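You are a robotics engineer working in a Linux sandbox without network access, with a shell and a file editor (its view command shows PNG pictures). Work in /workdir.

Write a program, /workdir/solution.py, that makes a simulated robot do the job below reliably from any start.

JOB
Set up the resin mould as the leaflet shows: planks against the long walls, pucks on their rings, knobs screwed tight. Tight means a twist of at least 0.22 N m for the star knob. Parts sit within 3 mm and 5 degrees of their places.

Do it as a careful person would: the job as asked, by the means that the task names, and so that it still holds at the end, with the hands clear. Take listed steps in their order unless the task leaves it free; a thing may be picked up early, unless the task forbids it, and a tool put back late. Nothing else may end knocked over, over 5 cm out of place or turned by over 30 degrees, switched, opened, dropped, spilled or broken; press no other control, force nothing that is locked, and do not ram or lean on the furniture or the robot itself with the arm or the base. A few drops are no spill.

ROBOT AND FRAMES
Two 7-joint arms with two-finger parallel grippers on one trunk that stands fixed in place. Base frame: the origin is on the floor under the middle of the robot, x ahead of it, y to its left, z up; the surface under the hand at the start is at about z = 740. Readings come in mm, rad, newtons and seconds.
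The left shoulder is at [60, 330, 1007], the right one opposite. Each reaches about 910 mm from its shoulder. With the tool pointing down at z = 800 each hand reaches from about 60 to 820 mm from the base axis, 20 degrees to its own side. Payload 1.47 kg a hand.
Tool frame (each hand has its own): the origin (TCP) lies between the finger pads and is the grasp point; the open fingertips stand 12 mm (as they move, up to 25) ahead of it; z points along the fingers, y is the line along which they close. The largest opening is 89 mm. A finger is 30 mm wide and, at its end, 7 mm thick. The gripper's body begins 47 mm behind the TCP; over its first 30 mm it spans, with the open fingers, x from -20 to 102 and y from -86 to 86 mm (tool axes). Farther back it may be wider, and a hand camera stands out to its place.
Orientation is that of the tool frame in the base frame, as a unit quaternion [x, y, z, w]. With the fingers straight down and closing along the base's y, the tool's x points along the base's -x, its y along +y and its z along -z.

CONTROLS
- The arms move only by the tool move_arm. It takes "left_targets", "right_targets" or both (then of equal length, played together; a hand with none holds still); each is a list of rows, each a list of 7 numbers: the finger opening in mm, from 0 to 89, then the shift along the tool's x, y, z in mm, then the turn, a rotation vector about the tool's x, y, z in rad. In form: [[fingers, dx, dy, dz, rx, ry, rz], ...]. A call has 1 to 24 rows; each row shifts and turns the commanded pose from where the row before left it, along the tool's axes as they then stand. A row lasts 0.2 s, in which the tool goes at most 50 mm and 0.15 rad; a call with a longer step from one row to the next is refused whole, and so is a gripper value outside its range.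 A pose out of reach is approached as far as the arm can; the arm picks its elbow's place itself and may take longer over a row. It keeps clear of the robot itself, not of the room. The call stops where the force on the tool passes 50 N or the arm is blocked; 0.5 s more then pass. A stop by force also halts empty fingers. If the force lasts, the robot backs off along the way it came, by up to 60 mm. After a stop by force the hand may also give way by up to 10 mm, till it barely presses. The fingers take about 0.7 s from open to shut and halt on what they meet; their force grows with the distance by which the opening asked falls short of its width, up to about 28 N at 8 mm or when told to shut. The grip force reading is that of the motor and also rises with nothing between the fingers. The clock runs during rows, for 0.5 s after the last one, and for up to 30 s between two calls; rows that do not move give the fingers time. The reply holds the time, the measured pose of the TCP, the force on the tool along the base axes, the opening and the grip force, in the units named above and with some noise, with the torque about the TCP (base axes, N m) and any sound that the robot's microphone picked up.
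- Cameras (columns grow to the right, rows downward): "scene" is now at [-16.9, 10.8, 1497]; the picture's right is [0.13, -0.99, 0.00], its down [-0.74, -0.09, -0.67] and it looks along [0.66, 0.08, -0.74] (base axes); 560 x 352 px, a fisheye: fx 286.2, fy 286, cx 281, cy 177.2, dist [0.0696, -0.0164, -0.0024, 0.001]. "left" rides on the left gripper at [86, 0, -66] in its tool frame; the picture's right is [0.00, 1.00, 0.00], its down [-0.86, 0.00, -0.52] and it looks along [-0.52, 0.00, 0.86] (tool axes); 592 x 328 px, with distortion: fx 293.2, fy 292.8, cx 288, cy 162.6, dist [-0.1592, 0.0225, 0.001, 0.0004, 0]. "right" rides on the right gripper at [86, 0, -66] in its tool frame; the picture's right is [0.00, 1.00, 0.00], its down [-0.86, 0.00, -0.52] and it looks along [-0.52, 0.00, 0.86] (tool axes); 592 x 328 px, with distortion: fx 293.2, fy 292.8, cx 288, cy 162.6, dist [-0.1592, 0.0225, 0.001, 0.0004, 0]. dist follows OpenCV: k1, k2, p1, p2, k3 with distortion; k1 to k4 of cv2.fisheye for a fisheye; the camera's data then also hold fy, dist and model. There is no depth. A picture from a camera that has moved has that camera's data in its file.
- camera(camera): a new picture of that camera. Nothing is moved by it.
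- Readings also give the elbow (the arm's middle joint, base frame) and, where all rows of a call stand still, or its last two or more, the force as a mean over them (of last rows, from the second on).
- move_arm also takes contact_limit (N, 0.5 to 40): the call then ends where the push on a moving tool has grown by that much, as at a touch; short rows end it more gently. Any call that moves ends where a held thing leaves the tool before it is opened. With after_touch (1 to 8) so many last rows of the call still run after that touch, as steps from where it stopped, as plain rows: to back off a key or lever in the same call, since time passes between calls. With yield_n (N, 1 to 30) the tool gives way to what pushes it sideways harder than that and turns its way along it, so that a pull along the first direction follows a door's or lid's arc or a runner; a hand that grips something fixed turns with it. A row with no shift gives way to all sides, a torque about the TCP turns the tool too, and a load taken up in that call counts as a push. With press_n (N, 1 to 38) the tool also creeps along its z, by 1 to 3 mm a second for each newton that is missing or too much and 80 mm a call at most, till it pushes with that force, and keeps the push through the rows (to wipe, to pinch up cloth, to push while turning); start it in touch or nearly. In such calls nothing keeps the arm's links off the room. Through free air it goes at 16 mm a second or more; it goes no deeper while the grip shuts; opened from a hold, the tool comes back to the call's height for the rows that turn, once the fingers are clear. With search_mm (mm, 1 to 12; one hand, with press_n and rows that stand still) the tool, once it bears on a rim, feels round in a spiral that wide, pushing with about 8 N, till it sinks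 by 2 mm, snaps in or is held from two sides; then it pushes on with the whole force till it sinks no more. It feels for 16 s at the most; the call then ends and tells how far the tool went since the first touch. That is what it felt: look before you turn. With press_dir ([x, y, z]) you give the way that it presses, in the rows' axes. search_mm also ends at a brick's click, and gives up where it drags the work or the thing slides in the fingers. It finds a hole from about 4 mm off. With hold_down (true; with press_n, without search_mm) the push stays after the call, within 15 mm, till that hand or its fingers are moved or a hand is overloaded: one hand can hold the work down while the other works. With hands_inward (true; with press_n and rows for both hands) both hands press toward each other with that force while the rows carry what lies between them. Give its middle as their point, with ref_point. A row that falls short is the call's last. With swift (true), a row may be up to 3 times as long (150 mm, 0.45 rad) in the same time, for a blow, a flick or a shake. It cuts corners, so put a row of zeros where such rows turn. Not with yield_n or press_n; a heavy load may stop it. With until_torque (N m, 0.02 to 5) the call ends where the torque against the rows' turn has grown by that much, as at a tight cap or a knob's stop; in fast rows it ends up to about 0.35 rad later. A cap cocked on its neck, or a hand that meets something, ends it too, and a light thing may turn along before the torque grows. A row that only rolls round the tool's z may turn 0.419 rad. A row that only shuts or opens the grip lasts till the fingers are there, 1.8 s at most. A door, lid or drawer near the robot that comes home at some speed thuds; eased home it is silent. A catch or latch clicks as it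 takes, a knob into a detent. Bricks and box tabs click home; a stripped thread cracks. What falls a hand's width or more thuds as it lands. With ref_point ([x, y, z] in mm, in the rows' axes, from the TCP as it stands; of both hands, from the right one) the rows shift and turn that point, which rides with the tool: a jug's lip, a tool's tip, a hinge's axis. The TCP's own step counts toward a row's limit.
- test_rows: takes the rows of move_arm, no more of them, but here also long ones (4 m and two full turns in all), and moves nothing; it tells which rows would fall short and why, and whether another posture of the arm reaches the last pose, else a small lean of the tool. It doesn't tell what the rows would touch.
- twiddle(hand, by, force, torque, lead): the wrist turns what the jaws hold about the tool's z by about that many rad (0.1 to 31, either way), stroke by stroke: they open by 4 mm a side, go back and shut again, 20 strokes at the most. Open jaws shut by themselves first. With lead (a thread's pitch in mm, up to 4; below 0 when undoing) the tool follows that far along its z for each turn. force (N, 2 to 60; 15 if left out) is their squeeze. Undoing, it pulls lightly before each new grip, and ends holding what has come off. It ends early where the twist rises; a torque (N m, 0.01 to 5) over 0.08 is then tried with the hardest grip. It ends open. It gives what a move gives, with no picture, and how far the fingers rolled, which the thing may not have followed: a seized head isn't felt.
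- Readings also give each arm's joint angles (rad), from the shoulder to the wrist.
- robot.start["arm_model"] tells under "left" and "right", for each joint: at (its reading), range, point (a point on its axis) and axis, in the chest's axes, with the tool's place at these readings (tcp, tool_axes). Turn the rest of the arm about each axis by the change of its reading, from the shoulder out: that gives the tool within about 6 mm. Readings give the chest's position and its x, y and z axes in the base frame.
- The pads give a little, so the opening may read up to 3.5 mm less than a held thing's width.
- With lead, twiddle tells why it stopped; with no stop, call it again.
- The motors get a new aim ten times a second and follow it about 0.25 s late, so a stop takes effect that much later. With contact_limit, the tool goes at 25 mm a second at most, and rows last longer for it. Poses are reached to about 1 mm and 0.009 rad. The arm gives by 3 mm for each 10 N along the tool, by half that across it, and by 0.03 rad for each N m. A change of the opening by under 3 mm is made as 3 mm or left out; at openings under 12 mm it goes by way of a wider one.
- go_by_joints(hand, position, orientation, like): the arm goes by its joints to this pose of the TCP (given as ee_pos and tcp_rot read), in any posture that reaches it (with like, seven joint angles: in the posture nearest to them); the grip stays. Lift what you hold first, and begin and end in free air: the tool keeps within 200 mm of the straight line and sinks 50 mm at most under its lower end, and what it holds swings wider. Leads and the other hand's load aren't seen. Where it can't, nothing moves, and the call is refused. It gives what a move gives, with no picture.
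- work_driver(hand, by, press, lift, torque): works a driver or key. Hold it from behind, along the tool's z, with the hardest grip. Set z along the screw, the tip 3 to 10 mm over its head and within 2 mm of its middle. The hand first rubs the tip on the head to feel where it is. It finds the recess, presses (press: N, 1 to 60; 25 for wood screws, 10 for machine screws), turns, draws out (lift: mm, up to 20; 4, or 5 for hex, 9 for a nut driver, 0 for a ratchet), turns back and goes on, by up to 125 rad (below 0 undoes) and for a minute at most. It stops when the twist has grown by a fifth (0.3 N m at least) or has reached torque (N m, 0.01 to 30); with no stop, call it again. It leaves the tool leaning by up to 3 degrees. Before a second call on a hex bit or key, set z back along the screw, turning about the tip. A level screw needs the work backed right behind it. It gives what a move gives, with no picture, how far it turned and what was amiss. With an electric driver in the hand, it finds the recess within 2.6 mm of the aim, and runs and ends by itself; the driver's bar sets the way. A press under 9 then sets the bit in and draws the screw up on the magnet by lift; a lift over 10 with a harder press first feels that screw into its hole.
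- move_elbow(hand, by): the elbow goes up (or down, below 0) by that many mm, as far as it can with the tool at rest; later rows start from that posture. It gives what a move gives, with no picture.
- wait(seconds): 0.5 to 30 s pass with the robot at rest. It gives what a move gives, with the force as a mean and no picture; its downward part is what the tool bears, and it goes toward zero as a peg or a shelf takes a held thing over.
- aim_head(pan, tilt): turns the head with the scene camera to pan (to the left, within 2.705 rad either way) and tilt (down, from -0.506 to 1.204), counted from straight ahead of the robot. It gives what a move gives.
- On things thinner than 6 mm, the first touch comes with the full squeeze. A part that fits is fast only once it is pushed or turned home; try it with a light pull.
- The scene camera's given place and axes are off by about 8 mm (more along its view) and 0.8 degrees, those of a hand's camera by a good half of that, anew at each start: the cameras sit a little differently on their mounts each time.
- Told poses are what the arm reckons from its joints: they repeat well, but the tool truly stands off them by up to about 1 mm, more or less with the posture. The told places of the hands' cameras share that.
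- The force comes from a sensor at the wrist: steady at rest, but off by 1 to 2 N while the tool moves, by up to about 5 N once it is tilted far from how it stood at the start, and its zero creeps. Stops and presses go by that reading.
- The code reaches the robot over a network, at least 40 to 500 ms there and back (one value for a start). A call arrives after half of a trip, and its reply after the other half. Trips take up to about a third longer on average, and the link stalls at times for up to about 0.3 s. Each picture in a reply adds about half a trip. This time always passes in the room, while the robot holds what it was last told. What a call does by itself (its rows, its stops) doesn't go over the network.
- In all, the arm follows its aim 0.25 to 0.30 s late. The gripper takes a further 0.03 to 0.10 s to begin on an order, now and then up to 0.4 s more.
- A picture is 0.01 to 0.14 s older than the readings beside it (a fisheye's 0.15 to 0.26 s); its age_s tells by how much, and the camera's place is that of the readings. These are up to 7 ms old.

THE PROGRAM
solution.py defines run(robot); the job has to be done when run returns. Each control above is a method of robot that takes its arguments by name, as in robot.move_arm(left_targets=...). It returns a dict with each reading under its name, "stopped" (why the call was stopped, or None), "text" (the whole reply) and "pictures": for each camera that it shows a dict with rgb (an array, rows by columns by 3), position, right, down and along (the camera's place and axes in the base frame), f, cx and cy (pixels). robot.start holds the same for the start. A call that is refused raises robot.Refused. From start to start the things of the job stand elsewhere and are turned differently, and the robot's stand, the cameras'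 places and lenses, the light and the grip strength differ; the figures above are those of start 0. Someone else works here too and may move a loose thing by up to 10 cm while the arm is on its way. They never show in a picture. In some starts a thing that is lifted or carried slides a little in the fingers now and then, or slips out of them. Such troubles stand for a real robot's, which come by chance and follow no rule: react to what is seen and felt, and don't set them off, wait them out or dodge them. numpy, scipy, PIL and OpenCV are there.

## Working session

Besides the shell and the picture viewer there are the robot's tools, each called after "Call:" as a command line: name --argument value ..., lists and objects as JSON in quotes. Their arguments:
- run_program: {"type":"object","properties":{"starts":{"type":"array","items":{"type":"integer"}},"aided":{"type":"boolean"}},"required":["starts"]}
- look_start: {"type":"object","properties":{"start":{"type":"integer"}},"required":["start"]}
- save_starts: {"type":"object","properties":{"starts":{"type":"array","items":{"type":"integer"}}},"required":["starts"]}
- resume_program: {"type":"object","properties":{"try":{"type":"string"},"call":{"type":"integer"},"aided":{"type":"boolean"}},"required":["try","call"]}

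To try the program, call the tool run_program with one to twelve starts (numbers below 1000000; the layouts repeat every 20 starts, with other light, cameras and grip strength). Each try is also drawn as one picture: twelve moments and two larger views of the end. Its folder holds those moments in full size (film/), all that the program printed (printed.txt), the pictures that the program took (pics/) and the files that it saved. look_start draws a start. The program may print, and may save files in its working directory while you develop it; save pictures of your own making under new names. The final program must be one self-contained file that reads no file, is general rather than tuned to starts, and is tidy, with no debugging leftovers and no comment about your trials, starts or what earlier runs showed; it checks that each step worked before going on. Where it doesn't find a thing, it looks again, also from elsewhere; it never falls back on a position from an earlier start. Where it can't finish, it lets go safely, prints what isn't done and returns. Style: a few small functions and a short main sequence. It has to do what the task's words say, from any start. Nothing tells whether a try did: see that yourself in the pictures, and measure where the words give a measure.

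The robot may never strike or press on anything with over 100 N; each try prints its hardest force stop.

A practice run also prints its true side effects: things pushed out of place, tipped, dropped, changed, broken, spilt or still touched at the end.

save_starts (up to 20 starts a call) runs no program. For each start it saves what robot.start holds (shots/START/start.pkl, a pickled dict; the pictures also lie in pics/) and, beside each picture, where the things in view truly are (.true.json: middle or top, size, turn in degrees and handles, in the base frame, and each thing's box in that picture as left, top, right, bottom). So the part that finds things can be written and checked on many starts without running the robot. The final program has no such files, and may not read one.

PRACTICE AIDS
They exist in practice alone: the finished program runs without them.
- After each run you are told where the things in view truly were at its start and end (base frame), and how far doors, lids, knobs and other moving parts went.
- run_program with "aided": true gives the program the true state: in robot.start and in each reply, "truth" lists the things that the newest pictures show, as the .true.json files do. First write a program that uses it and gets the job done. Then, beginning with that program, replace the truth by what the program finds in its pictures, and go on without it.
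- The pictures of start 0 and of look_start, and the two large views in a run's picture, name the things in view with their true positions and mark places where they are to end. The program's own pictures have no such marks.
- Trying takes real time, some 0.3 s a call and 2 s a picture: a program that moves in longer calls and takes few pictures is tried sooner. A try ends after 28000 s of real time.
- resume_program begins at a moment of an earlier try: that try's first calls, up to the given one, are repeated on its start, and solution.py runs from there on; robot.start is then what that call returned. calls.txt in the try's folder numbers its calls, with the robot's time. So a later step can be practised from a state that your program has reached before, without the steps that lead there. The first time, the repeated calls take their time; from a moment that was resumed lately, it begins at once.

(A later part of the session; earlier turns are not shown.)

```bash
cd /workdir/dev; cat p5_bench.py p6_steps.py
```

```text
# ---------------------------------------------------------------- the bench

STOCK = {LONG_WALL: 2, SHORT_WALL: 2, PALE_PLANK: 1, DARK_PLANK: 1, BAR: 2, LEAFLET: 1, BOW_TIE: 1, PUCK: 4, KNOB: 4}


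class Bench:
    """The robot's hands and what it knows of the table and the things on it."""

    def __init__(self, robot):
        self.robot, self.hands = robot, [Hand(robot, side) for side in ("left", "right")]
        self.table = self.base = self.scene = None
        self.head_shift = np.eye(4)
        self.loose = []         # things that are not fitted
        self.phantoms = []      # what looked like a part from afar and wasn't there at a close look
        self.misses = 0         # how many grasps in a row have failed

    def other(self, hand):
        return self.hands[hand is self.hands[0]]

    def obstacles(self, but=None):
        base = replace(self.base, fitted=[part for part in self.base.fitted if part is not but])
        return boxes_of(part for part in [base] + self.loose if part is not but)

    def travel(self, hand, pose, load=()):
        """Takes a hand from one raised pose to another, by a way that stays in reach and off the leaflet."""
        leaflet, boxes = boxes_of(p for p in self.loose if p.kind is LEAFLET), np.array([*hand_boxes(89), *load])

        def route(back):
            stops = [frame(*back * unit(hand.shoulder - end[:3, 3])) @ end for end in (hand.pose, pose) if back]
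            return [p for leg in zip([hand.pose] + stops, stops + [pose]) for p in hand.path(*leg)]

        def margin(poses):
            room = min(gap(p @ boxes, leaflet) for p in poses) if leaflet else np.inf
            return min(room - 15, *map(hand.slack, poses), 0)

        if hand.follow(max(map(route, (0, 60, 120, 180)), key=margin)):
            raise Trouble(f"the {hand.side} hand was stopped on its way")
        if norm(hand.pose[:3, 3] - pose[:3, 3]) > 6:
            hand.move(pose)

    def park(self, hand):
        rest = frame(340, 520 * hand.sign, 1000, 35 * hand.sign)
        if norm(hand.pose[:3, 3] - rest[:3, 3]) > 20:
            self.travel(hand, rest)
        hand.straighten(rest)

    def overview(self):
        """Takes a picture of the whole table, with both hands out of the way."""
        for hand in self.hands:
            self.park(hand)
        self.robot.wait(seconds=0.5)
        data = self.robot.camera(camera="scene")["pictures"]["scene"]
        self.scene = Picture(data, camera_pose(data) @ self.head_shift)

    def find_base(self):
        """The pose of the empty base in the overview."""
        for base in Finder([self.scene], self.table).find(BASE, 1):
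            pose = align([self.scene], base, ON_TABLE)[0]
            return pose @ frame(yaw=0 if pose[0, 0] > 0 else 180)
        raise Trouble("the base is not in sight")

    def fit_base(self, picture, shift, spreads):
        """The base with its parts, fitted to a picture from a shifted pose, with the share of its edges found."""
        base = replace(self.base, pose=self.base.pose @ shift)
        for spread in spreads:
            base.pose, base.score, _ = align([picture], base, ON_TABLE * spread, boxes_of([base] + self.loose))
        return base

    def track_base(self, picture, shifts=(0,)):
        """Follows the base to where a picture clearly shows it, and tells whether it does."""
        base = self.fit_base(picture, frame(), [0.4])
        if base.score < 0.7 or len(shifts) > 1:
            fits = [self.fit_base(picture, frame(x, y), [2, 0.5]) for x, y in product(shifts, shifts)]
            base = max([replace(base, score=base.score + 0.12)] + fits, key=lambda fit: fit.score)
        seen = base.score > 0.7 or base.score + colour_fit([picture], base, boxes_of(self.loose)) > 1
        self.base.pose = base.pose if seen else self.base.pose
        return seen

    def survey(self):
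        """Finds the loose things on the table anew in the overview."""
        finder = Finder([self.scene], self.table, [self.base] + self.phantoms, boxes_of(self.hands))
        self.loose = [part for part in self.loose if part.is_raised()]
        for kind, count in STOCK.items():
            self.loose += finder.find(kind, count - sum(part.is_a(kind) for part in self.loose + self.base.fitted))

    def search(self, kind):
        """Looks over the table with the hands' cameras for a part that the overview doesn't show."""
        self.phantoms.clear()
        for hand, (x, y, heading) in product(self.hands, ((300, 130, 0), (400, 430, 0), (680, 380, 150))):
            self.park(self.other(hand))
            picture = self.view(hand, (x, y * hand.sign, TABLE), heading * hand.sign, distance=330)
            found = Finder([picture], self.table, [self.base] + self.loose, self.obstacles()).find(kind, 1)
            if found:
                self.loose += found
                return found
        raise Trouble(f"no {kind.name} is in sight")

    def is_bare(self, part):
        """Whether the overview shows nothing but the table at a part's place."""
        x, y = part.kind.half + 10
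        pixels = self.scene.project(apply(part.pose, np.mgrid[-x:x:5, -y:y:5, 0:1].reshape(3, -1).T))
        return (~ndimage.map_coordinates(self.scene.green, pixels.T[::-1], order=0)).sum() < 12

    def resting_places(self, part, in_base=True):
        """Free places for a part on the base's floor and on the table, the roomiest and nearest first."""
        kind, obstacles, rated = part.kind, self.obstacles(but=part), []
        for x, yaw in product((-25, 25), (90, -90)) if in_base and kind in WALLS else ():
            pose = self.base.pose @ frame(x, 0, BASE.height, yaw)
            if gap(Part(kind, raised(pose, 13)).boxes(), obstacles) > 12:
                rated.append((0, pose))
        for x, y, yaw in product(range(-260, 100, 60), range(-480, 481, 60), range(0, kind.turn, 45)):
            place = Part(kind, self.base.pose @ frame(x, y, 0, yaw))
            room = min(gap(place.boxes(), obstacles), place.lies_within(self.table) - 18)
            if room > 12:
                distance = norm(place.pose[:2, 3] - (350, self.base.pose[1, 3]))
                rated.append((distance + 6 * max(0, 50 - room) + 600 * (not self.is_bare(place)), place.pose))
        return [pose for _, pose in sorted(rated, key=lambda entry: entry[0])]

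    def view(self, hand, point, heading, tilt=0.0, distance=260.0):
        """A picture of a point, from as near to the wanted place as the arm reaches."""
        pose = frame(yaw=hand.bearing(frame(*point)) + heading, pitch=-tilt)
        pose[:3, 3] = point - apply(pose, apply(hand.mount, (0, 0, distance)))
        while hand.slack(pose) < 20 and norm(pose[:2, 3] - hand.shoulder[:2]) > 450:
            pose[:2, 3] -= 10 * unit(pose[:2, 3] - hand.shoulder[:2])
        self.travel(hand, pose)
        return hand.look()

    def calibrate(self, hand):
        """Finds how the hand's camera sits on its mount, and where exactly the base is."""
        views = (-135, 0, 0), (-50, 60, 0), (-50, -60, 0), (0, 0, 30), (60, -50, 0), (140, 50, 0)
        pictures = [self.view(hand, apply(self.base.pose, (-20, y, 18)), heading, tilt) for heading, y, tilt in views]
        self.park(hand)
        for guess in MOUNT_GUESSES:
            share, pose, mount = fit_mount(pictures, self.base, hand.given_mount @ guess)
            if share > 0.85:
                self.base.pose, hand.mount = pose, mount
                return
        raise Trouble(f"the {hand.side} camera's pictures of the base don't agree")

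    def calibrate_head(self):
        """Finds how the head's camera sits on its mount, from the base as the hands' cameras have measured it."""
        self.overview()
        scene, fits = self.scene, []
        rough = self.base.pose @ inv(self.find_base()) @ scene.pose
        for guess in MOUNT_GUESSES:
            scene.pose = rough @ guess
            _, share, shift = align([scene], self.base, np.zeros(6), mount=MOUNT * (1, 1, 3, 1, 1, 1))
            scene.pose = scene.pose @ shift
            fits.append((share + colour_fit([scene], self.base, []), scene.pose))
        scene.pose = max(fits, key=lambda fit: fit[0])[1]
        self.head_shift, self.table = inv(camera_pose(scene.data)) @ scene.pose, table_outline(scene)

    def get_ready(self):
        """Finds the table and the base, and calibrates all three cameras on the base."""
        self.robot.aim_head(pan=0.0, tilt=0.93)
        self.overview()
        self.table = table_outline(self.scene)
        self.base = Part(BASE, self.find_base())
        self.survey()
        for hand in self.hands:
            self.calibrate(hand)
        self.calibrate_head()


# ---------------------------------------------------------------- taking a part

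HELD, SLID = np.array([0.8, 0.4, 0.3, 0.3, 0.2, 0.3]), np.array([1.5, 0.5, 3.5, 0.4, 2, 0.5])


def identify(bench, pictures, part, kind):
    """Finds a part again near its place, upright or fallen over."""
    others, boxes = [other for other in bench.loose if other is not part], bench.obstacles(but=part)
    fits = [refine(pictures, part, boxes)]
    if fits[0].score < 0.8:
        for posture in filter(None, (kind, FALLEN.get(kind))):
            finder = Finder(pictures, part.area(60), others, boxes, part.pose[2, 3])
            fits += [refine(pictures, found, boxes) for found in finder.find(posture, 1)]
    best = max(fits, key=lambda fit: fit.score - 0.07 * (fit.kind is not kind))
    if best.score < 0.55:
        bench.loose.remove(part)
        bench.phantoms.append(part)
        raise Trouble(f"the {kind.name} is not where it was seen")
    part.kind, part.pose = best.kind, best.pose
    bench.loose = [part] + [other for other in others if other.kind is LEAFLET or not part.covers(other.pose[:2, 3])]


def look_at(bench, hand, part, kind, above):
    """Measures a part and its neighbours from above it; a long part also from over one of its ends."""
    along = unit(above[:3, 0] * (1, 1, 0))
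    ends = [frame(*shift * along) @ above for shift in (-130, 75) if part.kind.half[0] > 100]
    pictures = []
    for pose in sorted(ends, key=hand.slack)[-1:] + [above]:
        bench.travel(hand, pose)
        pictures.append(hand.look())
    for other in bench.loose:
        if other is not part and other.kind is not LEAFLET and gap(other.boxes(), part.boxes()) < 40:
            fit = refine(pictures, other, bench.obstacles(but=other))
            other.pose = fit.pose if fit.score > 0.6 else other.pose
    identify(bench, pictures, part, kind)


def choose_way(bench, part, goals):
    """Plans the next thing to do with a part: take it to a goal, set it right or nearer, or drag it clear."""
    hands, obstacles = bench.hands, bench.obstacles(but=part)
    way = plan_lift(hands, part, obstacles)
    if not way or bench.misses > 1:
        way = plan_drag(hands, part, obstacles, bench.base.area() if part.is_raised() else bench.table) or way
    if way and way.opening and part.kind in STOCK:
        way = plan(hands, part, goals, obstacles) or plan_with_rest(hands, part, goals, obstacles,
                                                                    bench.resting_places(part))
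    if not way:
        raise Trouble(f"no way to take the {part.kind.name} to its place")
    return way


def approach(bench, part, kind, goals):
    """Closes in on a part, looking at it until the plan holds."""
    way = choose_way(bench, part, goals)
    for _ in range(4):
        hand, expected = way.hand, part.pose
        bench.park(bench.other(hand))
        hand.grip = way.opening
        look_at(bench, hand, part, kind, hover(way.start, way.grasp))
        way = choose_way(bench, part, goals)
        if way.hand is hand and norm((part.pose - expected)[:2, 3]) < 25:
            hand.grip = way.opening
            bench.travel(hand, hover(way.start, way.grasp))
            return way
    raise Trouble(f"the {kind.name} keeps changing its place")


def drag(bench, way):
    """Presses the closed fingertips onto a part and draws it along."""
    hand, tips = way.hand, way.start @ way.grasp
    hand.set_fingers(0)
    hand.move(raised(tips, 35), step=20)
    hand.move(raised(tips, -3), step=2.5, contact_limit=3)
    hand.press([hand.pose] * 6)
    hand.press(hand.path(hand.pose, way.goal @ inv(way.start) @ hand.pose, step=8))
    hand.move(hover(way.goal, way.grasp), step=20)
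    way.part.pose, bench.misses = way.goal @ inv(way.start) @ way.part.pose, 0


def close_on(way):
    """Goes the last bit to a part with care and grasps it."""
    hand, kind = way.hand, way.part.kind
    if hand.move(way.start @ way.grasp, step=5, contact_limit=4):
        raise Trouble(f"the fingers met something on their way to the {kind.name}")
    hand.set_fingers(0)
    if not -5 < hand.opening - width(kind) < 2.5:
        raise Trouble(f"the fingers missed the {kind.name}")
    x, _, z, _, pitch, _ = numbers(inv(way.start @ way.grasp) @ hand.pose)
    way.grasp, hand.way = way.grasp @ frame(x, 0, z, pitch=pitch), way


def pick_up(bench, way):
    hand, part = way.hand, way.part
    hand.move(raised(way.start, part.kind.height + 11) @ way.grasp)
    bench.misses += 1
    close_on(way)
    bench.misses = 0
    if part.is_raised() and hand.move(raised(hand.pose, 10), step=2.5, contact_limit=8) and hand.opening > 5:
        hand.way = None
        raise Trouble(f"the {part.kind.name} is stuck")
    if hand.move(hover(way.start, way.grasp), step=20) or hand.opening < 5:
        raise Trouble(f"the {part.kind.name} slipped out")


def measure_grasp(way):
    """Looks how a part sits in the fingers: as it was grasped, unless the picture shows that it has slid down."""
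    picture, part = way.hand.look(), way.part
    held = picture.hand @ inv(way.grasp)
    pose, share, _ = align([picture], Part(part.kind, held), HELD)
    slid_pose, slid_share, _ = align([picture], Part(part.kind, raised(held, -4)), SLID)
    if way.hand.opening < 5 or max(share, slid_share) < (0.3 if part.kind is KNOB else 0.5):
        raise Trouble(f"the {part.kind.name} is not in the fingers as it should be")
    part.pose = slid_pose if slid_share > share + 0.17 and slid_pose[2, 3] < held[2, 3] + 2 else pose
    way.grasp = inv(part.pose) @ picture.hand
    return picture


def carry(bench, way, pose):
    bench.travel(way.hand, pose, Part(way.part.kind, inv(way.grasp)).boxes())


def let_go(way):
    way.hand.way, way.part.pose = None, way.goal
    way.hand.set_fingers(way.hand.opening + 6.5)
    way.hand.move(hover(way.goal, way.grasp), step=20)


def set_down(bench, way):
    carry(bench, way, hover(way.goal, way.grasp))
    way.hand.move(raised(way.goal, 20) @ way.grasp, step=20)
    way.hand.move(raised(way.goal, -4) @ way.grasp, step=2.5, contact_limit=2.5)
    let_go(way)


def put_aside(bench, way):
    """Sets a held part down where it came from, or else on a free place on the table."""
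    part, obstacles = way.part, bench.obstacles(but=way.part)
    home = frame(*numbers(way.start)[:2], TABLE, numbers(way.start)[3])
    free = way.start[2, 3] < TABLE + 5 and gap(Part(part.kind, home).boxes(), obstacles) > 5
    for place in ([home] if free else []) + bench.resting_places(part, in_base=False):
        cost, way.goal = best_turn(way.hand, part.kind.turn, place, way.grasp, width(part.kind) + 7, obstacles)
        if cost < 14:
            return set_down(bench, way)
    raise Trouble(f"no place is free for the {part.kind.name}")


def roll_upright(bench, way, kind):
    """Sets a tipped knob down with the hand tilted so far that it stands."""
    way.part.kind, way.grasp = kind, inv(way.part.kind.lie) @ way.grasp
    put_aside(bench, way)


def stand_up(bench, way, kind):
    """Hands a lying wall over to the other hand, which sets it down upright."""
    giver, taker = way.hand, bench.other(way.hand)
    upright = frame(z=6, roll=90 * giver.sign) @ frame(z=-21)
    x, _, _, _, pitch, _ = numbers(way.grasp)
    grasp = frame(x + 90, 0, 38)
    middle = frame(440, 0, TABLE + 130, roll=-45 * giver.sign) @ frame(-x - 45, 0, -6)
    carry(bench, way, middle @ way.grasp)
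    measure_grasp(way)
    pose = way.part.pose @ upright
    second = Plan(0, taker, Part(kind, pose), grasp, 34, pose, pose)
    taker.grip = second.opening
    bench.travel(taker, second.start @ frame(z=150) @ grasp)
    taker.move(second.start @ frame(z=40) @ grasp, step=20)
    close_on(second)
    opening = width(way.part.kind) + 12
    way.part.kind, second.part, giver.way = kind, way.part, None
    giver.set_fingers(opening)
    giver.move(giver.pose @ frame(z=120), step=20)
    bench.park(giver)
    put_aside(bench, second)
```

```bash
cd /workdir/dev; cat p7_fit.py p8_knobs.py p9_job.py; cat build.sh dbg.py
```

```text
# ---------------------------------------------------------------- fitting a part

# For each kind: how high over its seat the close fit begins, the slant at which its end under the camera goes in
# first, how far short of its place and how deep that end goes in, and how far it then pushes on.
FITS = {LONG_WALL: (6, 2, 2.5, 5, 0.8), SHORT_WALL: (42, 4, 1.8, 7, 1.2), PALE_PLANK: (36, 2, 4, 6, 1.0),
        DARK_PLANK: (36, 2, 4, 6, 1.0), BOW_TIE: (8, 5, 0.8, 4, 0), BAR: (26, 2, 0, 5, 0), KNOB: (12, 0, 0, 5, 0),
        PUCK: (0, 0, 0, 0, 0)}


def circling(middle, radius, count=16):
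    """Poses that go round a pose in a widening circle and come back to it."""
    angles, radii = np.radians(np.arange(count) * 45), radius * np.linspace(0.5, 1, count)
    return [frame(r * np.cos(a), r * np.sin(a)) @ middle for r, a in zip(radii, angles)] + [middle]


def feel_in(hand, target, short):
    """Lowers a held part till it is little short of a pose, feeling round whenever it lands on a rim."""
    for radius in (1.3, 1.8, 2.5, None):
        stopped = hand.move(target, step=2.5, turn=0.6, contact_limit=2.5)
        height = hand.pose[2, 3] - target[2, 3]
        if not stopped or height < short:
            return True
        if radius:
            hand.follow(circling(frame(*target[:2, 3] - hand.pose[:2, 3], -1.2) @ hand.pose, radius))
    return False


def press_home(hand, target):
    """Presses a held part down to its seat, feeling round if it stays high."""
    if hand.pose[2, 3] > target[2, 3] + 10:
        hand.move(raised(target, 8), step=4, contact_limit=8)
    for radius in (0, 1.3, 2.0, 2.6):
        hand.press(circling(hand.pose, radius, 16 if radius else 8))
        if hand.pose[2, 3] < target[2, 3] + 1:
            return
    if hand.pose[2, 3] > target[2, 3] + 4.5:
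        raise Trouble("the part doesn't go home")


def centre_on(hand, target):
    """Shifts a part that rests on its seat sideways to a pose."""
    for _ in range(4):
        error = (target - hand.pose)[:2, 3]
        if norm(error) > 0.6:
            hand.move(frame(*error) @ hand.pose)


def fit_in(way):
    """Lowers a held part into its place, one end first."""
    kind = way.part.kind
    entry, slant, short, dip, push = FITS[kind]
    lead = way.goal @ frame(yaw=0 if way.grasp[0, 0] > 0 else 180) @ frame(kind.half[0])

    def at(x, z, pitch):
        return lead @ frame(x, 0, z, pitch=pitch) @ inv(lead) @ way.goal @ way.grasp

    hand = way.hand
    hand.move(at(-short, entry + 5, slant), step=20)
    if not feel_in(hand, at(-short, entry - dip, slant), max(dip - 3, 2.5)):
        raise Trouble(f"the {kind.name} doesn't go in")
    if kind is PUCK:
        centre_on(hand, at(0, 0, 0))
    elif kind is not KNOB:
        hand.move(at(push, entry - dip, slant), step=1.5)
        feel_in(hand, at(push, entry - dip, 0), 1.2)
        hand.move(at(0, entry - dip, 0))
        press_home(hand, at(0, 0, 0))
    if kind is BOW_TIE:     # its ends push both planks back against their walls
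        hand.follow([at(x, 0.5, 0) for x in (0, 1.3, 1.3, -1.3, -1.3, 0)])


def push_to_wall(bench, hand, start, goal):
    """Pushes a plank against its wall with the closed fingertips at the middle of its live edge."""
    heading = 0 if hand.pose[:2, 0] @ goal[:2, 0] > 0 else 180
    for tilt in TILTS:
        tips = frame(0, 33) @ fingertips(12.5, heading, tilt)
        if min(hand.slack(goal @ tips), hand.slack(hover(goal, tips))) > 12:
            break
    begin = goal @ frame(0, apply(inv(goal), start[:3, 3])[1] + 2.5)
    hand.grip = 0.0
    hand.move(hover(begin, tips))
    hand.move(raised(begin, 14) @ tips, step=20)
    if not feel_in(hand, begin @ tips, 3):
        raise Trouble("the fingers don't get in beside the plank")
    hand.move(goal @ frame(0, -1.3) @ tips, step=2.5)
    hand.move(goal @ frame(0, 3) @ tips)
    hand.move(hover(goal @ frame(0, 3), tips), step=20)


def sits(bench, picture, part, place):
    """Whether a picture shows a part in its place."""
    part.pose = bench.base.pose @ place
    if not bench.track_base(picture):
        return False
    spread = np.array([1, 0.25, 3, 0.1, 1.5, 0.3] if part.kind in WALLS else [2, 2, 0.5, 1, 0.3, 0.3])
    part.pose, share, _ = align([picture], Part(part.kind, bench.base.pose @ place), spread, bench.obstacles(but=part))
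    error = numbers(inv(bench.base.pose @ place) @ part.pose)
    height = error[2] + np.radians(abs(error[4])) * part.kind.half[0]
    return share > 0.45 and norm(error[:2]) < 2.4 and abs(error[3]) < 4 and height < 4.8


def check(bench, hand, part, place):
    """Makes sure by sight that a part sits in its place. A wall is seen from the side, to tell its height."""
    if part.kind in WALLS:
        bench.travel(hand, frame(*-115 * unit(bench.base.pose[:2, :2] @ place[:2, 3]), 25) @ hand.pose)
    for _ in range(3):
        if sits(bench, hand.look(), part, place):
            bench.loose.remove(part)
            bench.base.fitted.append(Part(part.kind, place))
            return
        bench.travel(hand, frame(*40 * unit(hand.shoulder - hand.pose[:3, 3])) @ hand.pose)
    raise Trouble(f"the {part.kind.name} doesn't sit in its place")


# ---------------------------------------------------------------- screwing

PITCH = 1.25
RUN_DOWN = 5.5 * 360        # the turn that leaves a knob just clear of its bar
TIGHT = 0.35                # N m
KNOB_OPENING = 46.0


def free_arc(hand, axis, grasp, obstacles):
    """Between which turns about a knob's axis the hand can hold it."""
    def free(yaw):
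        at = axis @ frame(yaw=yaw) @ grasp
        return hand.slack(at) > 6 and abs(hand.twist(at)) < 140 and gap(at @ hand_boxes(KNOB_OPENING), obstacles) > 2

    ends = [next((yaw for yaw in range(0, 240, 5) if not free(side * yaw)), 240) - 5 for side in (-1, 1)]
    return -ends[0], ends[1]


def swing(hand, axis, start, angle, step, lead=0.0, **options):
    """Turns the hand about an axis, on from a pose. Gives the angle that it went and whether it was stopped."""
    start, turns = inv(axis) @ start, np.linspace(0, angle, int(abs(angle) / step) + 2)[1:]
    poses = [axis @ frame(z=lead * turn / 360, yaw=turn) @ start for turn in turns]
    stopped = hand.follow(poses, swift=step > 8, **options)
    return angle / 2 + wrap(numbers(inv(axis) @ hand.pose @ inv(start))[3] - angle / 2), stopped


def twist_on(hand, axis):
    """The torque with which a knob resists being turned clockwise."""
    return hand.torque[2] + np.cross((hand.pose[:3, 3] - axis[:3, 3]) / 1000, hand.force)[2]


def stroke(hand, axis, angle, step):
    """Grips a knob and turns it clockwise. Gives the angle that it went and whether it is tight."""
    zero = twist_on(hand, axis)
    hand.set_fingers(0)
    if not -5 < hand.opening - width(KNOB) < 6:
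        raise Trouble("the fingers missed the star knob")
    turned, stopped = swing(hand, axis, hand.pose, -angle, step, PITCH, until_torque=0.2)
    for _ in range(15 if stopped else 0):
        turned += swing(hand, axis, hand.pose, -1.2, 2)[0]
        if twist_on(hand, axis) - zero > TIGHT:
            break
    tight = twist_on(hand, axis) - zero > TIGHT
    hand.set_fingers(KNOB_OPENING)
    return -turned, tight


def screw(way, angle, step, obstacles):
    """Turns the knob between the open fingers stroke by stroke, by an angle or till it is tight, which it tells."""
    hand, axis = way.hand, way.goal
    arcs = [(free_arc(hand, axis, grasp, obstacles), grasp) for _, grasp in grasps(KNOB)]
    (low, high), way.grasp = max(arcs, key=lambda arc: arc[0][1] - arc[0][0])
    if high - low < 65:
        raise Trouble("the hand has no room to turn the star knob")
    yaw, tight = 0.0, False
    hand.move(axis @ way.grasp, step=5)
    while angle > 3 and not tight:
        start = yaw + 60 * ((min(high, max(low + angle, yaw) + 59) - yaw) // 60)
        swing(hand, axis, way.goal @ way.grasp, start - yaw, 22)
        turned, tight = stroke(hand, axis, min(start - low, angle), step)
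        yaw, angle = start - turned, angle - max(turned, 10)
        way.goal = axis @ frame(yaw=yaw)
    return tight


def run_down(bench, way):
    """Screws a knob that the hand has set on its stud down to just over the bar."""
    hand = way.hand
    hand.move(raised(way.goal, 2) @ way.grasp, step=2, contact_limit=3)
    hand.way = None
    hand.set_fingers(KNOB_OPENING)
    screw(way, RUN_DOWN, 20, bench.obstacles(but=way.part))


def tighten(bench, knob):
    """Gives a knob on its stud two thirds of a turn at most, and tells whether it is tight."""
    base, obstacles = bench.base.pose, bench.obstacles(but=knob)
    way = plan(bench.hands, Part(KNOB, base @ knob.pose), [(0, base @ knob.pose)], obstacles)
    if not way:
        raise Trouble("a star knob is out of reach")
    hand = way.hand
    bench.park(bench.other(hand))
    hand.grip = KNOB_OPENING
    bench.travel(hand, hover(way.goal, way.grasp))
    if not bench.track_base(hand.look()):
        raise Trouble("the base is not where it was")
    way.goal = bench.base.pose @ inv(base) @ way.goal
    if hand.move(way.goal @ way.grasp, step=5, contact_limit=4):
        raise Trouble("the fingers met something on their way to the star knob")
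    tight = screw(way, 240, 2.5, obstacles)
    knob.pose = inv(bench.base.pose) @ way.goal
    hand.move(hover(way.goal, way.grasp), step=20)
    return tight


# ---------------------------------------------------------------- the job

TRIES = 8
FINGER_ROOM = 17.0
STEPS = ([(LONG_WALL, frame(76, 0, 12, 90)), (LONG_WALL, frame(-76, 0, 12, -90)),
          (SHORT_WALL, frame(0, 126, 12)), (SHORT_WALL, frame(0, -126, 12)),
          (DARK_PLANK, frame(44, 0, 18, 90)), (PALE_PLANK, frame(-44, 0, 18, -90)), (BOW_TIE, frame(0, 0, 30))]
         + [(PUCK, frame(x, y, 38)) for x in (50, -50) for y in (68, -68)]
         + [(BAR, frame(0, y, 55)) for y in (68, -68)] + [(KNOB, frame(x, y, 69)) for x, y in STUDS])


def goals_for(kind, pose):
    """The poses in which a part may be let go, with costs: a plank leaves room for a finger, a long wall may lean."""
    if kind in PLANKS:
        return [(0, pose @ frame(0, FINGER_ROOM))]
    if kind is LONG_WALL:
        return [(0, pose)] + [(0.75 * lean, leaned(pose, -lean, 3)) for lean in (4, 8)]
    return [(0, pose @ frame(yaw=yaw)) for yaw in ((0, 20, 40) if kind is KNOB else (0,))]


def choose_part(bench, kind, goals):
    """The handiest part of a kind; one that lies astray in the mould comes first."""
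    def effort(part):
        way = plan(bench.hands, part, goals, bench.obstacles(but=part))
        return not part.is_raised(), part.score < 0.55, way.cost if way else 1000 + norm(part.pose[:2, 3])

    bench.overview()
    bench.survey()
    return min([part for part in bench.loose if part.is_a(kind)] or bench.search(kind), key=effort)


def fetch(bench, kind, goals):
    """Takes up a part in a grasp that reaches a goal, after freeing it, setting it upright or nearer if need be."""
    part = choose_part(bench, kind, goals)
    for _ in range(6):
        way = approach(bench, part, kind, goals)
        if not way.opening:
            drag(bench, way)
            continue
        pick_up(bench, way)
        if part.kind is not kind:
            (stand_up if kind in WALLS else roll_upright)(bench, way, kind)
        elif way.final:
            return way
        else:
            set_down(bench, way)
    raise Trouble(f"the {kind.name} can't be taken as its place needs it")


def do_step(bench, kind, place):
    way = fetch(bench, kind, goals_for(kind, bench.base.pose @ place))
    carry(bench, way, hover(way.goal, way.grasp))
    goal = inv(bench.base.pose) @ way.goal
    if not bench.track_base(measure_grasp(way)):
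        raise Trouble("the base is not where it was")
    way.goal = bench.base.pose @ goal
    fit_in(way)
    if kind is KNOB:
        with suppress(Trouble):     # the check below tells if it is on its stud, and tightening makes up the turns
            run_down(bench, way)
        place = inv(bench.base.pose) @ way.goal
    let_go(way)
    if kind in PLANKS:
        push_to_wall(bench, way.hand, way.goal, way.goal @ frame(0, -FINGER_ROOM))
    check(bench, way.hand, way.part, place)
    bench.phantoms.clear()


def tighten_all(bench):
    """Tightens the knobs in turn, so that the bars come down evenly."""
    loose = [part for part in bench.base.fitted if part.kind is KNOB]
    for _ in range(14):
        loose = [knob for knob in loose if not persist(bench, tighten, knob)]
    if loose:
        raise Trouble(f"{len(loose)} of the star knobs don't get tight")


def free_hands(bench):
    """Lifts both hands clear, sets down what they still hold and notes where a lost part will lie."""
    for hand in sorted(bench.hands, key=lambda hand: bool(hand.way)):
        way, hand.way = hand.way, None
        if way and hand.opening < 5:
            x, y, _, yaw, _, _ = numbers(hand.pose @ inv(way.grasp))
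            way.part.pose, way = frame(x, y, TABLE + bench.base.covers((x, y)) * BASE.height, yaw), None
        if not way and hand.opening > hand.grip + 3:
            hand.set_fingers(min(hand.opening + 7, 89))
        hand.way = way
        hand.move(raised(hand.pose, max(0, TABLE + CARRY + 40 - hand.pose[2, 3])), step=20)
        if way:
            put_aside(bench, way)


def recover(bench):
    free_hands(bench)
    bench.overview()
    if bench.base:
        bench.track_base(bench.scene, range(-80, 81, 40))


def persist(bench, action, *arguments):
    """Tries a step till it works."""
    for attempt in range(TRIES):
        try:
            if attempt:
                recover(bench)
            return action(bench, *arguments)
        except (Trouble, bench.robot.Refused):
            if attempt == TRIES - 1:
                raise


def run(robot):
    bench = Bench(robot)
    try:
        persist(bench, Bench.get_ready)
        for kind, place in STEPS:
            persist(bench, do_step, kind, place)
        tighten_all(bench)
    except (Trouble, robot.Refused) as trouble:
        left = [kind.name for kind, _ in STEPS[len(bench.base.fitted) if bench.base else 0:]]
        print(f"Stopped: {trouble}. Not done: {', '.join(left + ['tightening the star knobs'])}.")
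    with suppress(Trouble, robot.Refused):
        free_hands(bench)
        bench.overview()
#!/bin/bash
cd /workdir; cat dev/p[0-9]_*.py > solution.py
for f in "$@"; do cat dev/$f.py >> solution.py; done
python3 -m pyflakes solution.py 2>/dev/null | grep -v redefinition; python3 -c "import ast;ast.parse(open('/workdir/solution.py').read())"; wc -l solution.py


# ---- development logging
import pickle, traceback
np.set_printoptions(suppress=True, precision=1, linewidth=200, floatmode='maxprec')
_log = open('log.txt', 'w'); _truth = []; _seen = []; _pics = []; _fits = []; _B = []; _calls = [0]
def log(*a):
    _log.write(' '.join(str(x) for x in a) + '\n'); _log.flush()
def _rel(p):
    return numbers(inv(_B[0].base.pose) @ p) if _B and _B[0].base else numbers(p)
_binit = Bench.__init__
def _bi(self, robot): _binit(self, robot); _B[:] = [self]
Bench.__init__ = _bi
_follow = Hand.follow
def _f(self, poses, **o):
    r = _follow(self, poses, **o); a, b = _rel(poses[-1]), _rel(self.pose); e = b - a; e[3] = wrap(e[3])
    log(' ', _calls[0], self.side[0], len(poses), a, 'err', e, 'F', self.force, 'T', (self.torque * 100).round(), 'w', self.opening, (r or '')[:25], self.joints if not o and norm(e[:3]) > 4 else '')
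    return r
Hand.follow = _f
_pinit = Picture.__init__
def _pi(self, data, pose, hand=None, opening=0.0):
    _pinit(self, data, pose, hand, opening); self.n = len(_pics); _pics.append([data, pose, hand, opening])
Picture.__init__ = _pi
_align = align
def align(pictures, part, spread, boxes=(), mount=np.zeros(6)):
    r = _align(pictures, part, spread, boxes, mount)
    if not _quiet: log('   align', pictures[-1].n, part.kind.name, numbers(inv(part.pose) @ r[0]), round(r[1], 2), numbers(r[2]) if mount.any() else '')
    _fits.append((pictures[-1].n, part.kind.name, part.pose, r[0], spread, list(boxes), r[1], [(p.kind.name, p.pose) for p in part.fitted]))
    return r
_choose = choose_way
def choose_way(bench, part, goals):
    w = _choose(bench, part, goals)
    log('  way', w.hand.side, 'cost %.1f' % w.cost, 'grasp', numbers(w.grasp), 'goal', _rel(w.goal), 'slack %.0f %.0f' % (w.hand.slack(w.start @ w.grasp), w.hand.slack(w.goal @ w.grasp)), w.opening, w.final)
    return w
_step = do_step
def do_step(bench, kind, place, *a):
    log('STEP', len(bench.base.fitted) + 1, kind.name, numbers(place)[:2], 'call', _calls[0], 'base', numbers(bench.base.pose)[[0, 1, 3]])
    _save(bench, len(bench.base.fitted) + 1)
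    return _step(bench, kind, place, *a)
_tighten = tighten
def _save(bench, key):
    _states[key] = (_calls[0], bench.table, bench.base.pose, bench.head_shift, [(h.given_mount, h.mount, h.grip, h.shoulder) for h in bench.hands],
        [(p.kind.name, p.pose) for p in bench.loose], [(p.kind.name, p.pose) for p in bench.base.fitted])
def tighten(bench, knob):
    n = max(list(_states) + [17]) + 1
    log('STEP', n, 'tighten', numbers(knob.pose)[[0, 1, 3]], 'call', _calls[0], 'base', numbers(bench.base.pose)[[0, 1, 3]]); _save(bench, n)
    return _tighten(bench, knob)
_tinit = Trouble.__init__
def _ti(self, *a): _tinit(self, *a); log('TROUBLE', a[0]); print(len(_B[0].base.fitted) + 1 if _B and _B[0].base else 0, a[0])
Trouble.__init__ = _ti
_refine = refine
def refine(pictures, part, boxes):
    global _quiet
    _quiet = True; r = _refine(pictures, part, boxes); _quiet = False
    log('   refine', pictures[-1].n, r.kind.name, _rel(r.pose)[:4], 'moved', numbers(inv(part.pose) @ r.pose)[[0, 1, 3]], round(r.score, 2)); return r
_sits = sits
def sits(bench, picture, part, place):
    r = _sits(bench, picture, part, place); log('check', part.kind.name, numbers(inv(bench.base.pose @ place) @ part.pose), round(_fits[-1][6], 2)); return r
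_stroke = stroke
def stroke(hand, axis, angle, step):
    r = _stroke(hand, axis, angle, step); log('turned', round(r[0]), 'of', round(angle), r[1]); return r
_track = Bench.track_base
def _tb(self, picture, *a):
    global _quiet
    before = self.base.pose; _quiet = True; n = len(_fits); r = _track(self, picture, *a); _quiet = False
    log('   base', picture.n, numbers(inv(before) @ self.base.pose)[[0, 1, 3]], round(_fits[n][6], 2), round(max(f[6] for f in _fits[n:]), 2), r); del _fits[n + 1:]; return r
Bench.track_base = _tb
for _n in ('drag', 'stand_up', 'roll_upright', 'put_aside', 'recover'):
    def _w(*a, _f=globals()[_n], _n=_n):
        log('DO', _n); return _f(*a)
    globals()[_n] = _w
_quiet = False
EXPERIMENT = None; _states = {}; _RESUME = None
def _restore(self, robot):
    n, table, base, shift, hands, loose, placed = _RESUME
    by = {k.name: k for k in list(HOLDS) + [LEAFLET]}
    self.phantoms = []; self.misses = 0; self.scene = None; self.robot, self.table, self.base, self.head_shift = robot, table, Part(BASE, base), shift
    self.loose, self.base.fitted = [[Part(by[k], p) for k, p in l] for l in (loose, placed)]
    self.hands = []; r = robot.wait(seconds=0.5); _calls[0] = n + 1
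    for side, (a, b, c, d) in zip(('left', 'right'), hands):
        h = Hand.__new__(Hand); h.robot, h.side, h.sign, h.given_mount, h.mount, h.grip, h.shoulder = robot, side, 1 if side == 'left' else -1, a, b, c, d
        h.way = None; h.read(r); self.hands.append(h)
    _B[:] = [self]; del STEPS[:len(placed)]
class _Proxy:
    def __init__(s, r): s._r = r; s.start = r.start; s.Refused = r.Refused; s.last = r.start
    def __getattr__(s, k):
        f = getattr(s._r, k)
        def g(**kw):
            _calls[0] += 1
            try: r = f(**kw)
            except s.Refused as e: log('TROUBLE refused', k, e); print('refused', e); raise
            if 'time_s' in r: s.last = r
            if 'sound' in r or 'heard' in r.get('text', ''): log('   SOUND', r.get('sound'), [l for l in r['text'].split('\n') if 'sound' in l or 'heard' in l])
            if k == 'camera' and r.get('truth') and _B and _B[0].base:
                _truth.append((len(_pics), r['truth']))
                for t in r['truth']:
                    if kw['camera'] == 'scene' and not any(u['name'] == t['name'] and norm(np.subtract(u['centre'], t['centre'])) < 4 and abs(u['tilt'] - t['tilt']) < 4 for u in _seen):
                        if _seen and len(_truth) > 1 and not any(u['name'] == t['name'] for u in _seen) + 0: pass
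                        log('TRUE', t['name'], t['centre'], t['yaw'], 'tilt', t['tilt'], 'rel', _rel(frame(*t['centre']))[:3].round()) if len(_truth) > 13 else 0
                        _seen.append(t)
            return r
        return g
_run = run
def run(robot):
    p = _Proxy(robot)
    if _RESUME: Bench.__init__ = _restore; Bench.get_ready = lambda s: None
    try:
        _run(p)
        if EXPERIMENT: EXPERIMENT(_B[0])
    except Exception as e:
        log(traceback.format_exc()); print('EXC', repr(e))
    finally:
        print('calls', _calls[0], 'time', p.last.get('time_s'))
        pickle.dump((_pics, _fits), open('pics.pkl', 'wb')); pickle.dump(_states, open('states.pkl', 'wb')); pickle.dump(_truth, open('truth.pkl', 'wb'))
```

```bash
cd /workdir/dev; cat t29.py; echo ------; cat xfall.py; echo ------; cat lib.py; echo -----; cat sub.py rep.sh lg.sh ev.py; ls /workdir; ls /workdir/runs 2>/dev/null | tail -20; nproc
```

```text
exec(open('dev/lib.py').read())
P,F=load('024_start34'); S=pickle.load(open('runs/024_start34/states.pkl','rb'))
base=Part(BASE,S[2][2],fitted=[Part(BYNAME[a],b) for a,b in S[2][6]])
others=[Part(BYNAME[a],b) for a,b in S[1][5] if a!='long wall']
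boxes=boxes_of([base]+others); kind=FALLEN[LONG_WALL]; ims=[]
for pair in (44,45),(48,49),(52,53):
    pics=[P[i] for i in pair]; guess=Part(kind,frame(470,-239,740,-45)); best=None
    for level in (0,15,30,45):
        t=time.time()
        for found in Finder(pics,guess.area(60),[],boxes,TABLE+level).find(kind,1):
            for sp in (np.array([5,5,8,2.5,4,5]),)*2+(np.array([2,2,3,1,2,2]),):
                found.pose,share,_=align(pics,found,sp,boxes)
            c=colour_fit(pics,found,boxes)
            print(pair,level,round(found.score,2),numbers(found.pose).round(1),round(share,2),round(c,2),'%.1f'%(time.time()-t))
            if not best or share+c>best[0]: best=(share+c,found)
    ims+=[draw(p,[best[1]],1,col=(255,255,0)) for p in pics]
save(ims[:4],2)
------

def _topple(bench, toward_base):
    bench.overview(); bench.survey()
    wall = min((p for p in bench.loose if p.kind is LONG_WALL), key=lambda p: p.pose[1, 3])
    way = approach(bench, wall, LONG_WALL, [(0, raised(wall.pose, 55))])
    hand = way.hand; p = wall.pose @ frame(yaw=0 if wall.pose[0, 0] > 0 else 180)
    s = 1 if toward_base else -1
    hand.set_fingers(0)
    t = lambda y, z: p @ frame(0, s * y) @ fingertips(z, 0, 0)
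    hand.move(t(16, 90)); hand.move(t(16, 35), step=10); hand.move(t(-3, 35), step=3); hand.move(t(-3, 100), step=20)
    bench.overview()

def _force(bench, kind, part, fn):
    goals = [(0, raised(part.pose, 55))]
    way = approach(bench, part, kind, goals); pick_up(bench, way); way.goal = fn(way); set_down(bench, way)

def _redo(bench, kind, near, place):
    global choose_part
    old = choose_part
    def cp(bench, kind, goals):
        bench.overview(); bench.survey()
        return min((p for p in bench.loose if p.is_a(kind)), key=lambda p: norm(p.pose[:2, 3] - near))
    choose_part = cp
    def act(bench):
        way = fetch(bench, kind, goals_for(kind, bench.base.pose @ place)); put_aside(bench, way); bench.overview()
    try: persist(bench, act)
    except Trouble: free_hands(bench)
    choose_part = old

def _run(robot):
    global TILTS, TRIES
    TRIES = 5
    bench = Bench(robot); persist(bench, Bench.get_ready)
    A = bench.base.pose[0, 3] > 600
    _topple(bench, A)
    try:
        for kind, place in STEPS[:2]: persist(bench, do_step, kind, place)
    except Trouble: free_hands(bench)
    bench.overview(); bench.survey()
    if A:
        log('STEP 14 tip knob')
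        knob = min((p for p in bench.loose if p.kind is KNOB), key=lambda p: p.pose[1, 3]); near = knob.pose[:2, 3]
        TILTS = (30,)
        _force(bench, KNOB, knob, lambda way: way.start @ frame(z=6.5, pitch=43)); TILTS = 0, 10, 20, 30, 40
        _redo(bench, KNOB, near, STEPS[-1][1])
    else:
        log('STEP 5 crowd plank')
        dark, pale = [[p for p in bench.loose if p.kind is k][0] for k in (DARK_PLANK, PALE_PLANK)]
        way = approach(bench, dark, DARK_PLANK, [(0, raised(dark.pose, 55))]); pick_up(bench, way)
        way.goal = frame(*apply(pale.pose, (0, 74 * np.sign(pale.pose[1, 1]), 0)), numbers(pale.pose)[3] + (0 if pale.pose[:2, 0] @ way.start[:2, 0] > 0 else 180))
        set_down(bench, way); w = Plan(0, way.hand, dark, fingertips(20, 0, 0), 0, way.goal @ frame(yaw=0 if way.grasp[0, 0] > 0 else 180), None)
        w.goal = frame(0, -19, 0) @ w.start; drag(bench, w)
        _redo(bench, DARK_PLANK, dark.pose[:2, 3], STEPS[4][1])
        log('STEP 6 search'); bench.loose = [p for p in bench.loose if p.kind is not BOW_TIE]
        log([_rel(p.pose) for p in bench.search(BOW_TIE)]); bench.overview()
------
import pickle,glob,time,sys
for f in sorted(glob.glob('/workdir/dev/p[0-9]_*.py')): exec(compile(open(f).read(),f,'exec'))
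np.set_printoptions(suppress=True,precision=2,linewidth=200)
def draw(pic,parts,scale=2,boxes=(),col=(255,0,255)):
    im=cv2.resize(pic.data['rgb'],None,fx=scale,fy=scale,interpolation=cv2.INTER_CUBIC)
    for p in parts:
        P,_=visible_edges(pic,p,boxes)
        if len(P):
            for u in (pic.project(apply(p.pose,P))+.5)*scale-.5: im[int(round(u[1])),int(round(u[0]))]=col
    return im
def save(ims,cols=2,name='a'):
    ims=list(ims)
    h=max(i.shape[0] for i in ims); w=max(i.shape[1] for i in ims)
    ims=[np.pad(i,((0,h-i.shape[0]),(0,w-i.shape[1]),(0,0))) for i in ims]
    while len(ims)%cols: ims.append(ims[0]*0)
    cv2.imwrite(f'/workdir/tmp/{name}.png',np.vstack([np.hstack(ims[i:i+cols]) for i in range(0,len(ims),cols)])[...,::-1])
BYNAME={k.name:k for k in list(globals().values()) +list(HOLDS) if isinstance(k,Kind)}
def known_of(s):
    table,k=pickle.load(open(f'/workdir/tmp/known{s}.pkl','rb'))
    return table,[Part(BYNAME[n],p) for n,p in k]
class FakeRobot:
    def __init__(s,n=0): s.start=pickle.load(open(f'/workdir/shots/{n}/start.pkl','rb'))
def load(run):
    P,F=pickle.load(open(glob.glob(f'/workdir/runs/{run}/pics.pkl')[0],'rb'))
    return [Picture(*p) for p in P],F
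def show(run,ns,scale=1.5,cols=2,crop=None,before=False):
    P,F=load(run); ims=[]
    for n in ns:
        im=cv2.resize(P[n].data['rgb'],None,fx=scale,fy=scale,interpolation=cv2.INTER_CUBIC)
        for f in F:
            if f[0]==n:
                for pose,col in ([(f[2],(0,255,255))] if before else [])+[(f[3],(255,0,255) if BYNAME[f[1]] is BASE else (255,255,0))]:
                    p=Part(BYNAME[f[1]],pose,fitted=[Part(BYNAME[a],b) for a,b in (f[7] if len(f)>7 else [])]); Q,_=visible_edges(P[n],p,f[5])
                    if len(Q):
                        for u in (P[n].project(apply(p.pose,Q))+.5)*scale-.5: cv2.circle(im,(int(round(u[0])),int(round(u[1]))),0 if scale<2 else 1,col,-1)
        if crop: im=im[:,int(crop[0]*scale):int(crop[1]*scale)]
        ims.append(im)
    save(ims,cols)
-----
def sub(f,*pairs):
    f='/workdir/dev/'+[n for n in __import__('os').listdir('/workdir/dev') if n.startswith(f) and n.endswith('.py')][0]
    s=open(f).read()
    for a,b in zip(pairs[::2],pairs[1::2]):
        assert a in s,(f,a); s=s.replace(a,b)
    open(f,'w').write(s)
def between(f,a,b,new):
    f='/workdir/dev/'+[n for n in __import__('os').listdir('/workdir/dev') if n.startswith(f) and n.endswith('.py')][0]
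    s=open(f).read(); i=s.index(a); j=s.index(b,i+1) if b else len(s)
    open(f,'w').write(s[:i]+new+s[j:])
#!/bin/bash
# compact report of runs
for d in /workdir/runs/$1*; do echo "== $(basename $d)"; python3 - $d <<'P'
import sys,re
out='';prev=None
for l in open(sys.argv[1]+'/log.txt'):
    w=l.replace('[',' ').replace(']',' ').split()
    if l.startswith('STEP'):
        if w[1]!=prev: out+=' |'+w[1]
        prev=w[1]
    elif l.startswith('check'):
        v=[float(x) for x in w[-7:]]; out+=' (%.1f %.1f %.1f s%.2f)'%(v[0],v[1],v[2],v[6]) if max(map(abs,v[:3]))>1.5 or v[6]<0.65 else ''
    elif l.startswith('TROUBLE'): out+='\n   T:'+l[8:60].strip(); show=3
    elif l.startswith('LOST'): out+=' LOST@%d,%d,%d'%tuple(float(x) for x in w[2:5])
    elif l.startswith('TRUE') and ('tilt 0' not in l or (locals().get('show',0)>0)): out+=' {'+re.sub(r'\.0|, ',lambda m:'' if m.group()=='.0' else ',',l[5:l.index('rel')]).strip()+'}'
    elif l.startswith('DO') : out+=' <'+w[1]+'>'
    elif l.startswith('  way') and l.strip().endswith('True') : show=0
    elif 'SOUND' in l: out+=' '+l.split('heard')[-1].strip()[:25]
    elif l.startswith('   step'): last=w[2]
    elif l.startswith('turned') and w[4]!='False': out+=' tight@%s'%w[1]
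    elif l.startswith('  way') and l.strip().endswith('False'): out+=' relay' if not out.endswith('relay') else ''
print(out)
P
done
#!/bin/bash
# usage: lg.sh run step_from step_to
f=$(ls -d /workdir/runs/$1/log.txt | head -1)
awk -v a=$2 -v b=${3:-$2} '/^STEP/{n=$2} n>=a&&n<=b' $f | grep -v '^  File\|^    [ ~^a-z_]*(\|^ *[~^]' | sed 's/  */ /g; s/\[ /[/g; s/ \]/]/g; s/-0\. /0 /g; s/-0\.\]/0]/g; s/\. / /g; s/\.\]/]/g; s/stopped in row/STOP/' | cut -c1-170
import sys,glob,pickle,numpy as np
N={'long':[(76,0,33),(-76,0,33)],'short':[(0,126,33),(0,-126,33)],'dark':[(44,0,28)],'pale':[(-44,0,28)],'bow':[(0,0,38)],
'pressure':[(x,y,46.5) for x in(50,-50) for y in(68,-68)],'clamp':[(0,68,62),(0,-68,62)],'star':[(x,y,79.5) for x in(105,-105) for y in(68,-68)]}
def ev(L):
    L=[t for t in L if t['name'].split()[0] in N]
    c=np.mean([t['centre'][:2] for t in L if 'wall' in t['name']],0); a=np.radians(-6)
    for it in range(4):
        R=np.array([[np.cos(a),-np.sin(a)],[np.sin(a),np.cos(a)]]); A=[];B=[];out=[]
        for t in L:
            k=t['name'].split()[0]; p=(np.array(t['centre'][:2])-c)@R; q=min(N[k],key=lambda q:np.hypot(*(p-q[:2])))
            e=np.r_[p-q[:2],t['centre'][2]-740-q[2]]; out.append((k,q,e,t))
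            if k in('long','short','star') and np.linalg.norm(e)<8: A+=[[1,0,-q[1]],[0,1,q[0]]];B+=list(e[:2])
        d=np.linalg.lstsq(np.array(A,float),np.array(B),rcond=None)[0]; c=c+R@d[:2]; a+=d[2]
    return 'n=%d base %.0f,%.0f,%.1f '%(len(L),*c,np.degrees(a))+' '.join('%s%s:%s%s'%(k[:5],q[:2],np.round(e,1).tolist(),' tilt%d'%t['tilt'] if t['tilt']>1 else '') for k,q,e,t in out if np.linalg.norm(e)>1.5 or t['tilt']>1).replace(', ',',')
if __name__=='__main__':
  for f in sorted(glob.glob(f'/workdir/runs/{sys.argv[1]}*/truth.pkl')):
    T=pickle.load(open(f,'rb'))
    try: print(f.split('/')[3],ev(T[-1][1])[:400])
    except Exception as e: print(f,e)
dev
pics
runs
shots
solution.py
start0
tmp
020_start15
020_start2
020_start7
020_start9
021_start11
021_start19
022_start16
022_start18
023_start1
023_start12
023_start13
023_start5
024_start21
024_start22
024_start23
024_start29
024_start31
024_start34
024_start35
024_start37
2
```

View /workdir/start0/pics/000_scene.png

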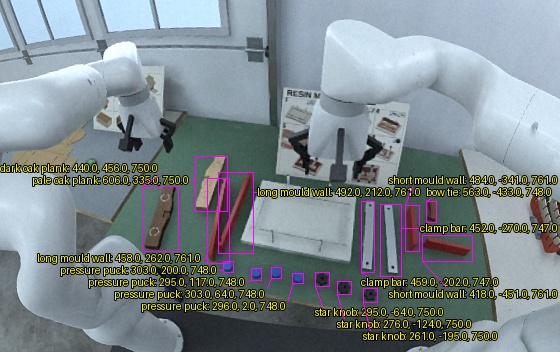

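```bash
cd /workdir; dev/rep.sh 024 | cut -c1-600; ls runs/024_start29; ls start0/pics
```

```text
== 024_start21
 |1 |2 |3 (-0.2 -0.1 2.0 s0.86) |4 |5 (-0.4 -0.0 0.2 s0.56) |6 |7 |8 |9 |10 |11 |12 |13 |14 (1.5 -1.0 0.1 s0.39) (-0.3 -0.1 0.1 s0.57) |15 |16 |17
   T:the fingers missed the star knob <recover> {star knob [400,-287,750] -136 tilt 0} {star knob [751,12,820] 52 tilt 0} |18 tight@44 |19 tight@155 |20 tight@10 |21 tight@181
== 024_start22
 |1 relay |2 |3 relay
   T:the short wall slipped out <recover> {short mould wall [596,-114,761] -4 tilt 0} |4 |5 relay (-0.3 -0.5 0.2 s0.60) |6 |7 relay |8 |9 |10 |11 |12 relay |13 |14 (-0.3 -0.4 0.1 s0.53) |15 (1.0 -0.1 0.1 s0.46) |16 |17 |18 tight@39 |19 |20 tight@180 |21 |22 tight@55 |23 tight@9
== 024_start23
 |1 |2 |3 relay |4 |5
   T:the fingers missed the dark plank <recover> {dark oak plank [659,545,750] -173 tilt 0} |6 |7 |8 |9 |10 (0.7 -0.1 0.2 s0.62) |11 |12 |13 |14 (-0.2 -0.2 0.1 s0.63) |15 (0.3 -0.7 -0.1 s0.37) (-0.2 0.1 0.0 s0.46) |16 |17 |18 tight@22 |19 |20 tight@180 |21 |22 tight@85 |23 tight@2
== 024_start29
 |1 |2 |3 <drag> <drag> <stand_up> <put_aside> |4 {short mould wall [654,133,773] -6 tilt 180} |5 |6 |7 |8 |9 |10 (1.0 1.2 0.2 s0.62) |11 |12 |13 |14 (-0.4 -0.2 0.1 s0.52) |15 (1.0 0.0 0.1 s0.47) |16 |17 |18 tight@84 |19 tight@85 |20 tight@180 |21 tight@181
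== 024_start31
 |1 |2 |3 |4 (0.8 -0.0 1.7 s0.80) |5 |6 |7 |8 |9 (0.4 0.3 0.3 s0.60) |10 |11 |12 |13 |14 (1.0 -1.0 0.1 s0.49) |15 (-0.4 -0.4 0.0 s0.62) |16 |17 |18 tight@39 |19 tight@21 |20 tight@181 |21 tight@7
== 024_start34
 |1 |2
   T:the long wall slipped out <recover>
   T:the base is not where it was <recover> <put_aside>
   T:the long wall slipped out <recover> {long mould wall [543,202,746] -10 tilt 90}
   T:the fingers met something on their way to the lying <recover> <stand_up> <put_aside>
   T:the right hand was stopped on its way <recover> {long mould wall [470,-239,771] -45 tilt 98}
   T:the fingers met something on their way to the lying <recover>
   T:the fingers met something on their way to the lying <recover>
   T:the long wall is not where it was seen
== 024_start35
 |1 |2 |3 (-0.6 -0.1 1.9 s0.92) |4 |5 |6 |7
   T:the bow tie is not where it was seen <recover>
   T:no bow tie is in sight <recover>
   T:the bow tie is not where it was seen <recover>
   T:no bow tie is in sight <recover>
   T:the bow tie is not where it was seen <recover>
   T:no bow tie is in sight <recover>
   T:the bow tie is not where it was seen <recover>
   T:no bow tie is in sight
== 024_start37
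 |1 (0.2 -0.1 1.9 s1.00) |2
   T:the base is not where it was <recover> <put_aside> |3 (-0.1 0.0 1.8 s0.77) |4 |5 |6 |7 |8
   T:the fingers missed the puck <recover> {pressure puck [437,-97,748] -106 tilt 0} |9 |10 (0.5 1.0 0.3 s0.62) |11 |12 |13 |14 |15 |16 |17 |18 tight@21 |19 tight@185 |20 tight@181 |21 tight@210
calls.txt
film
film.png
log.txt
pics
pics.pkl
printed.txt
solution.py
states.pkl
truth.pkl
000_left.json
000_left.png
000_right.json
000_right.png
000_scene.json
000_scene.png
```

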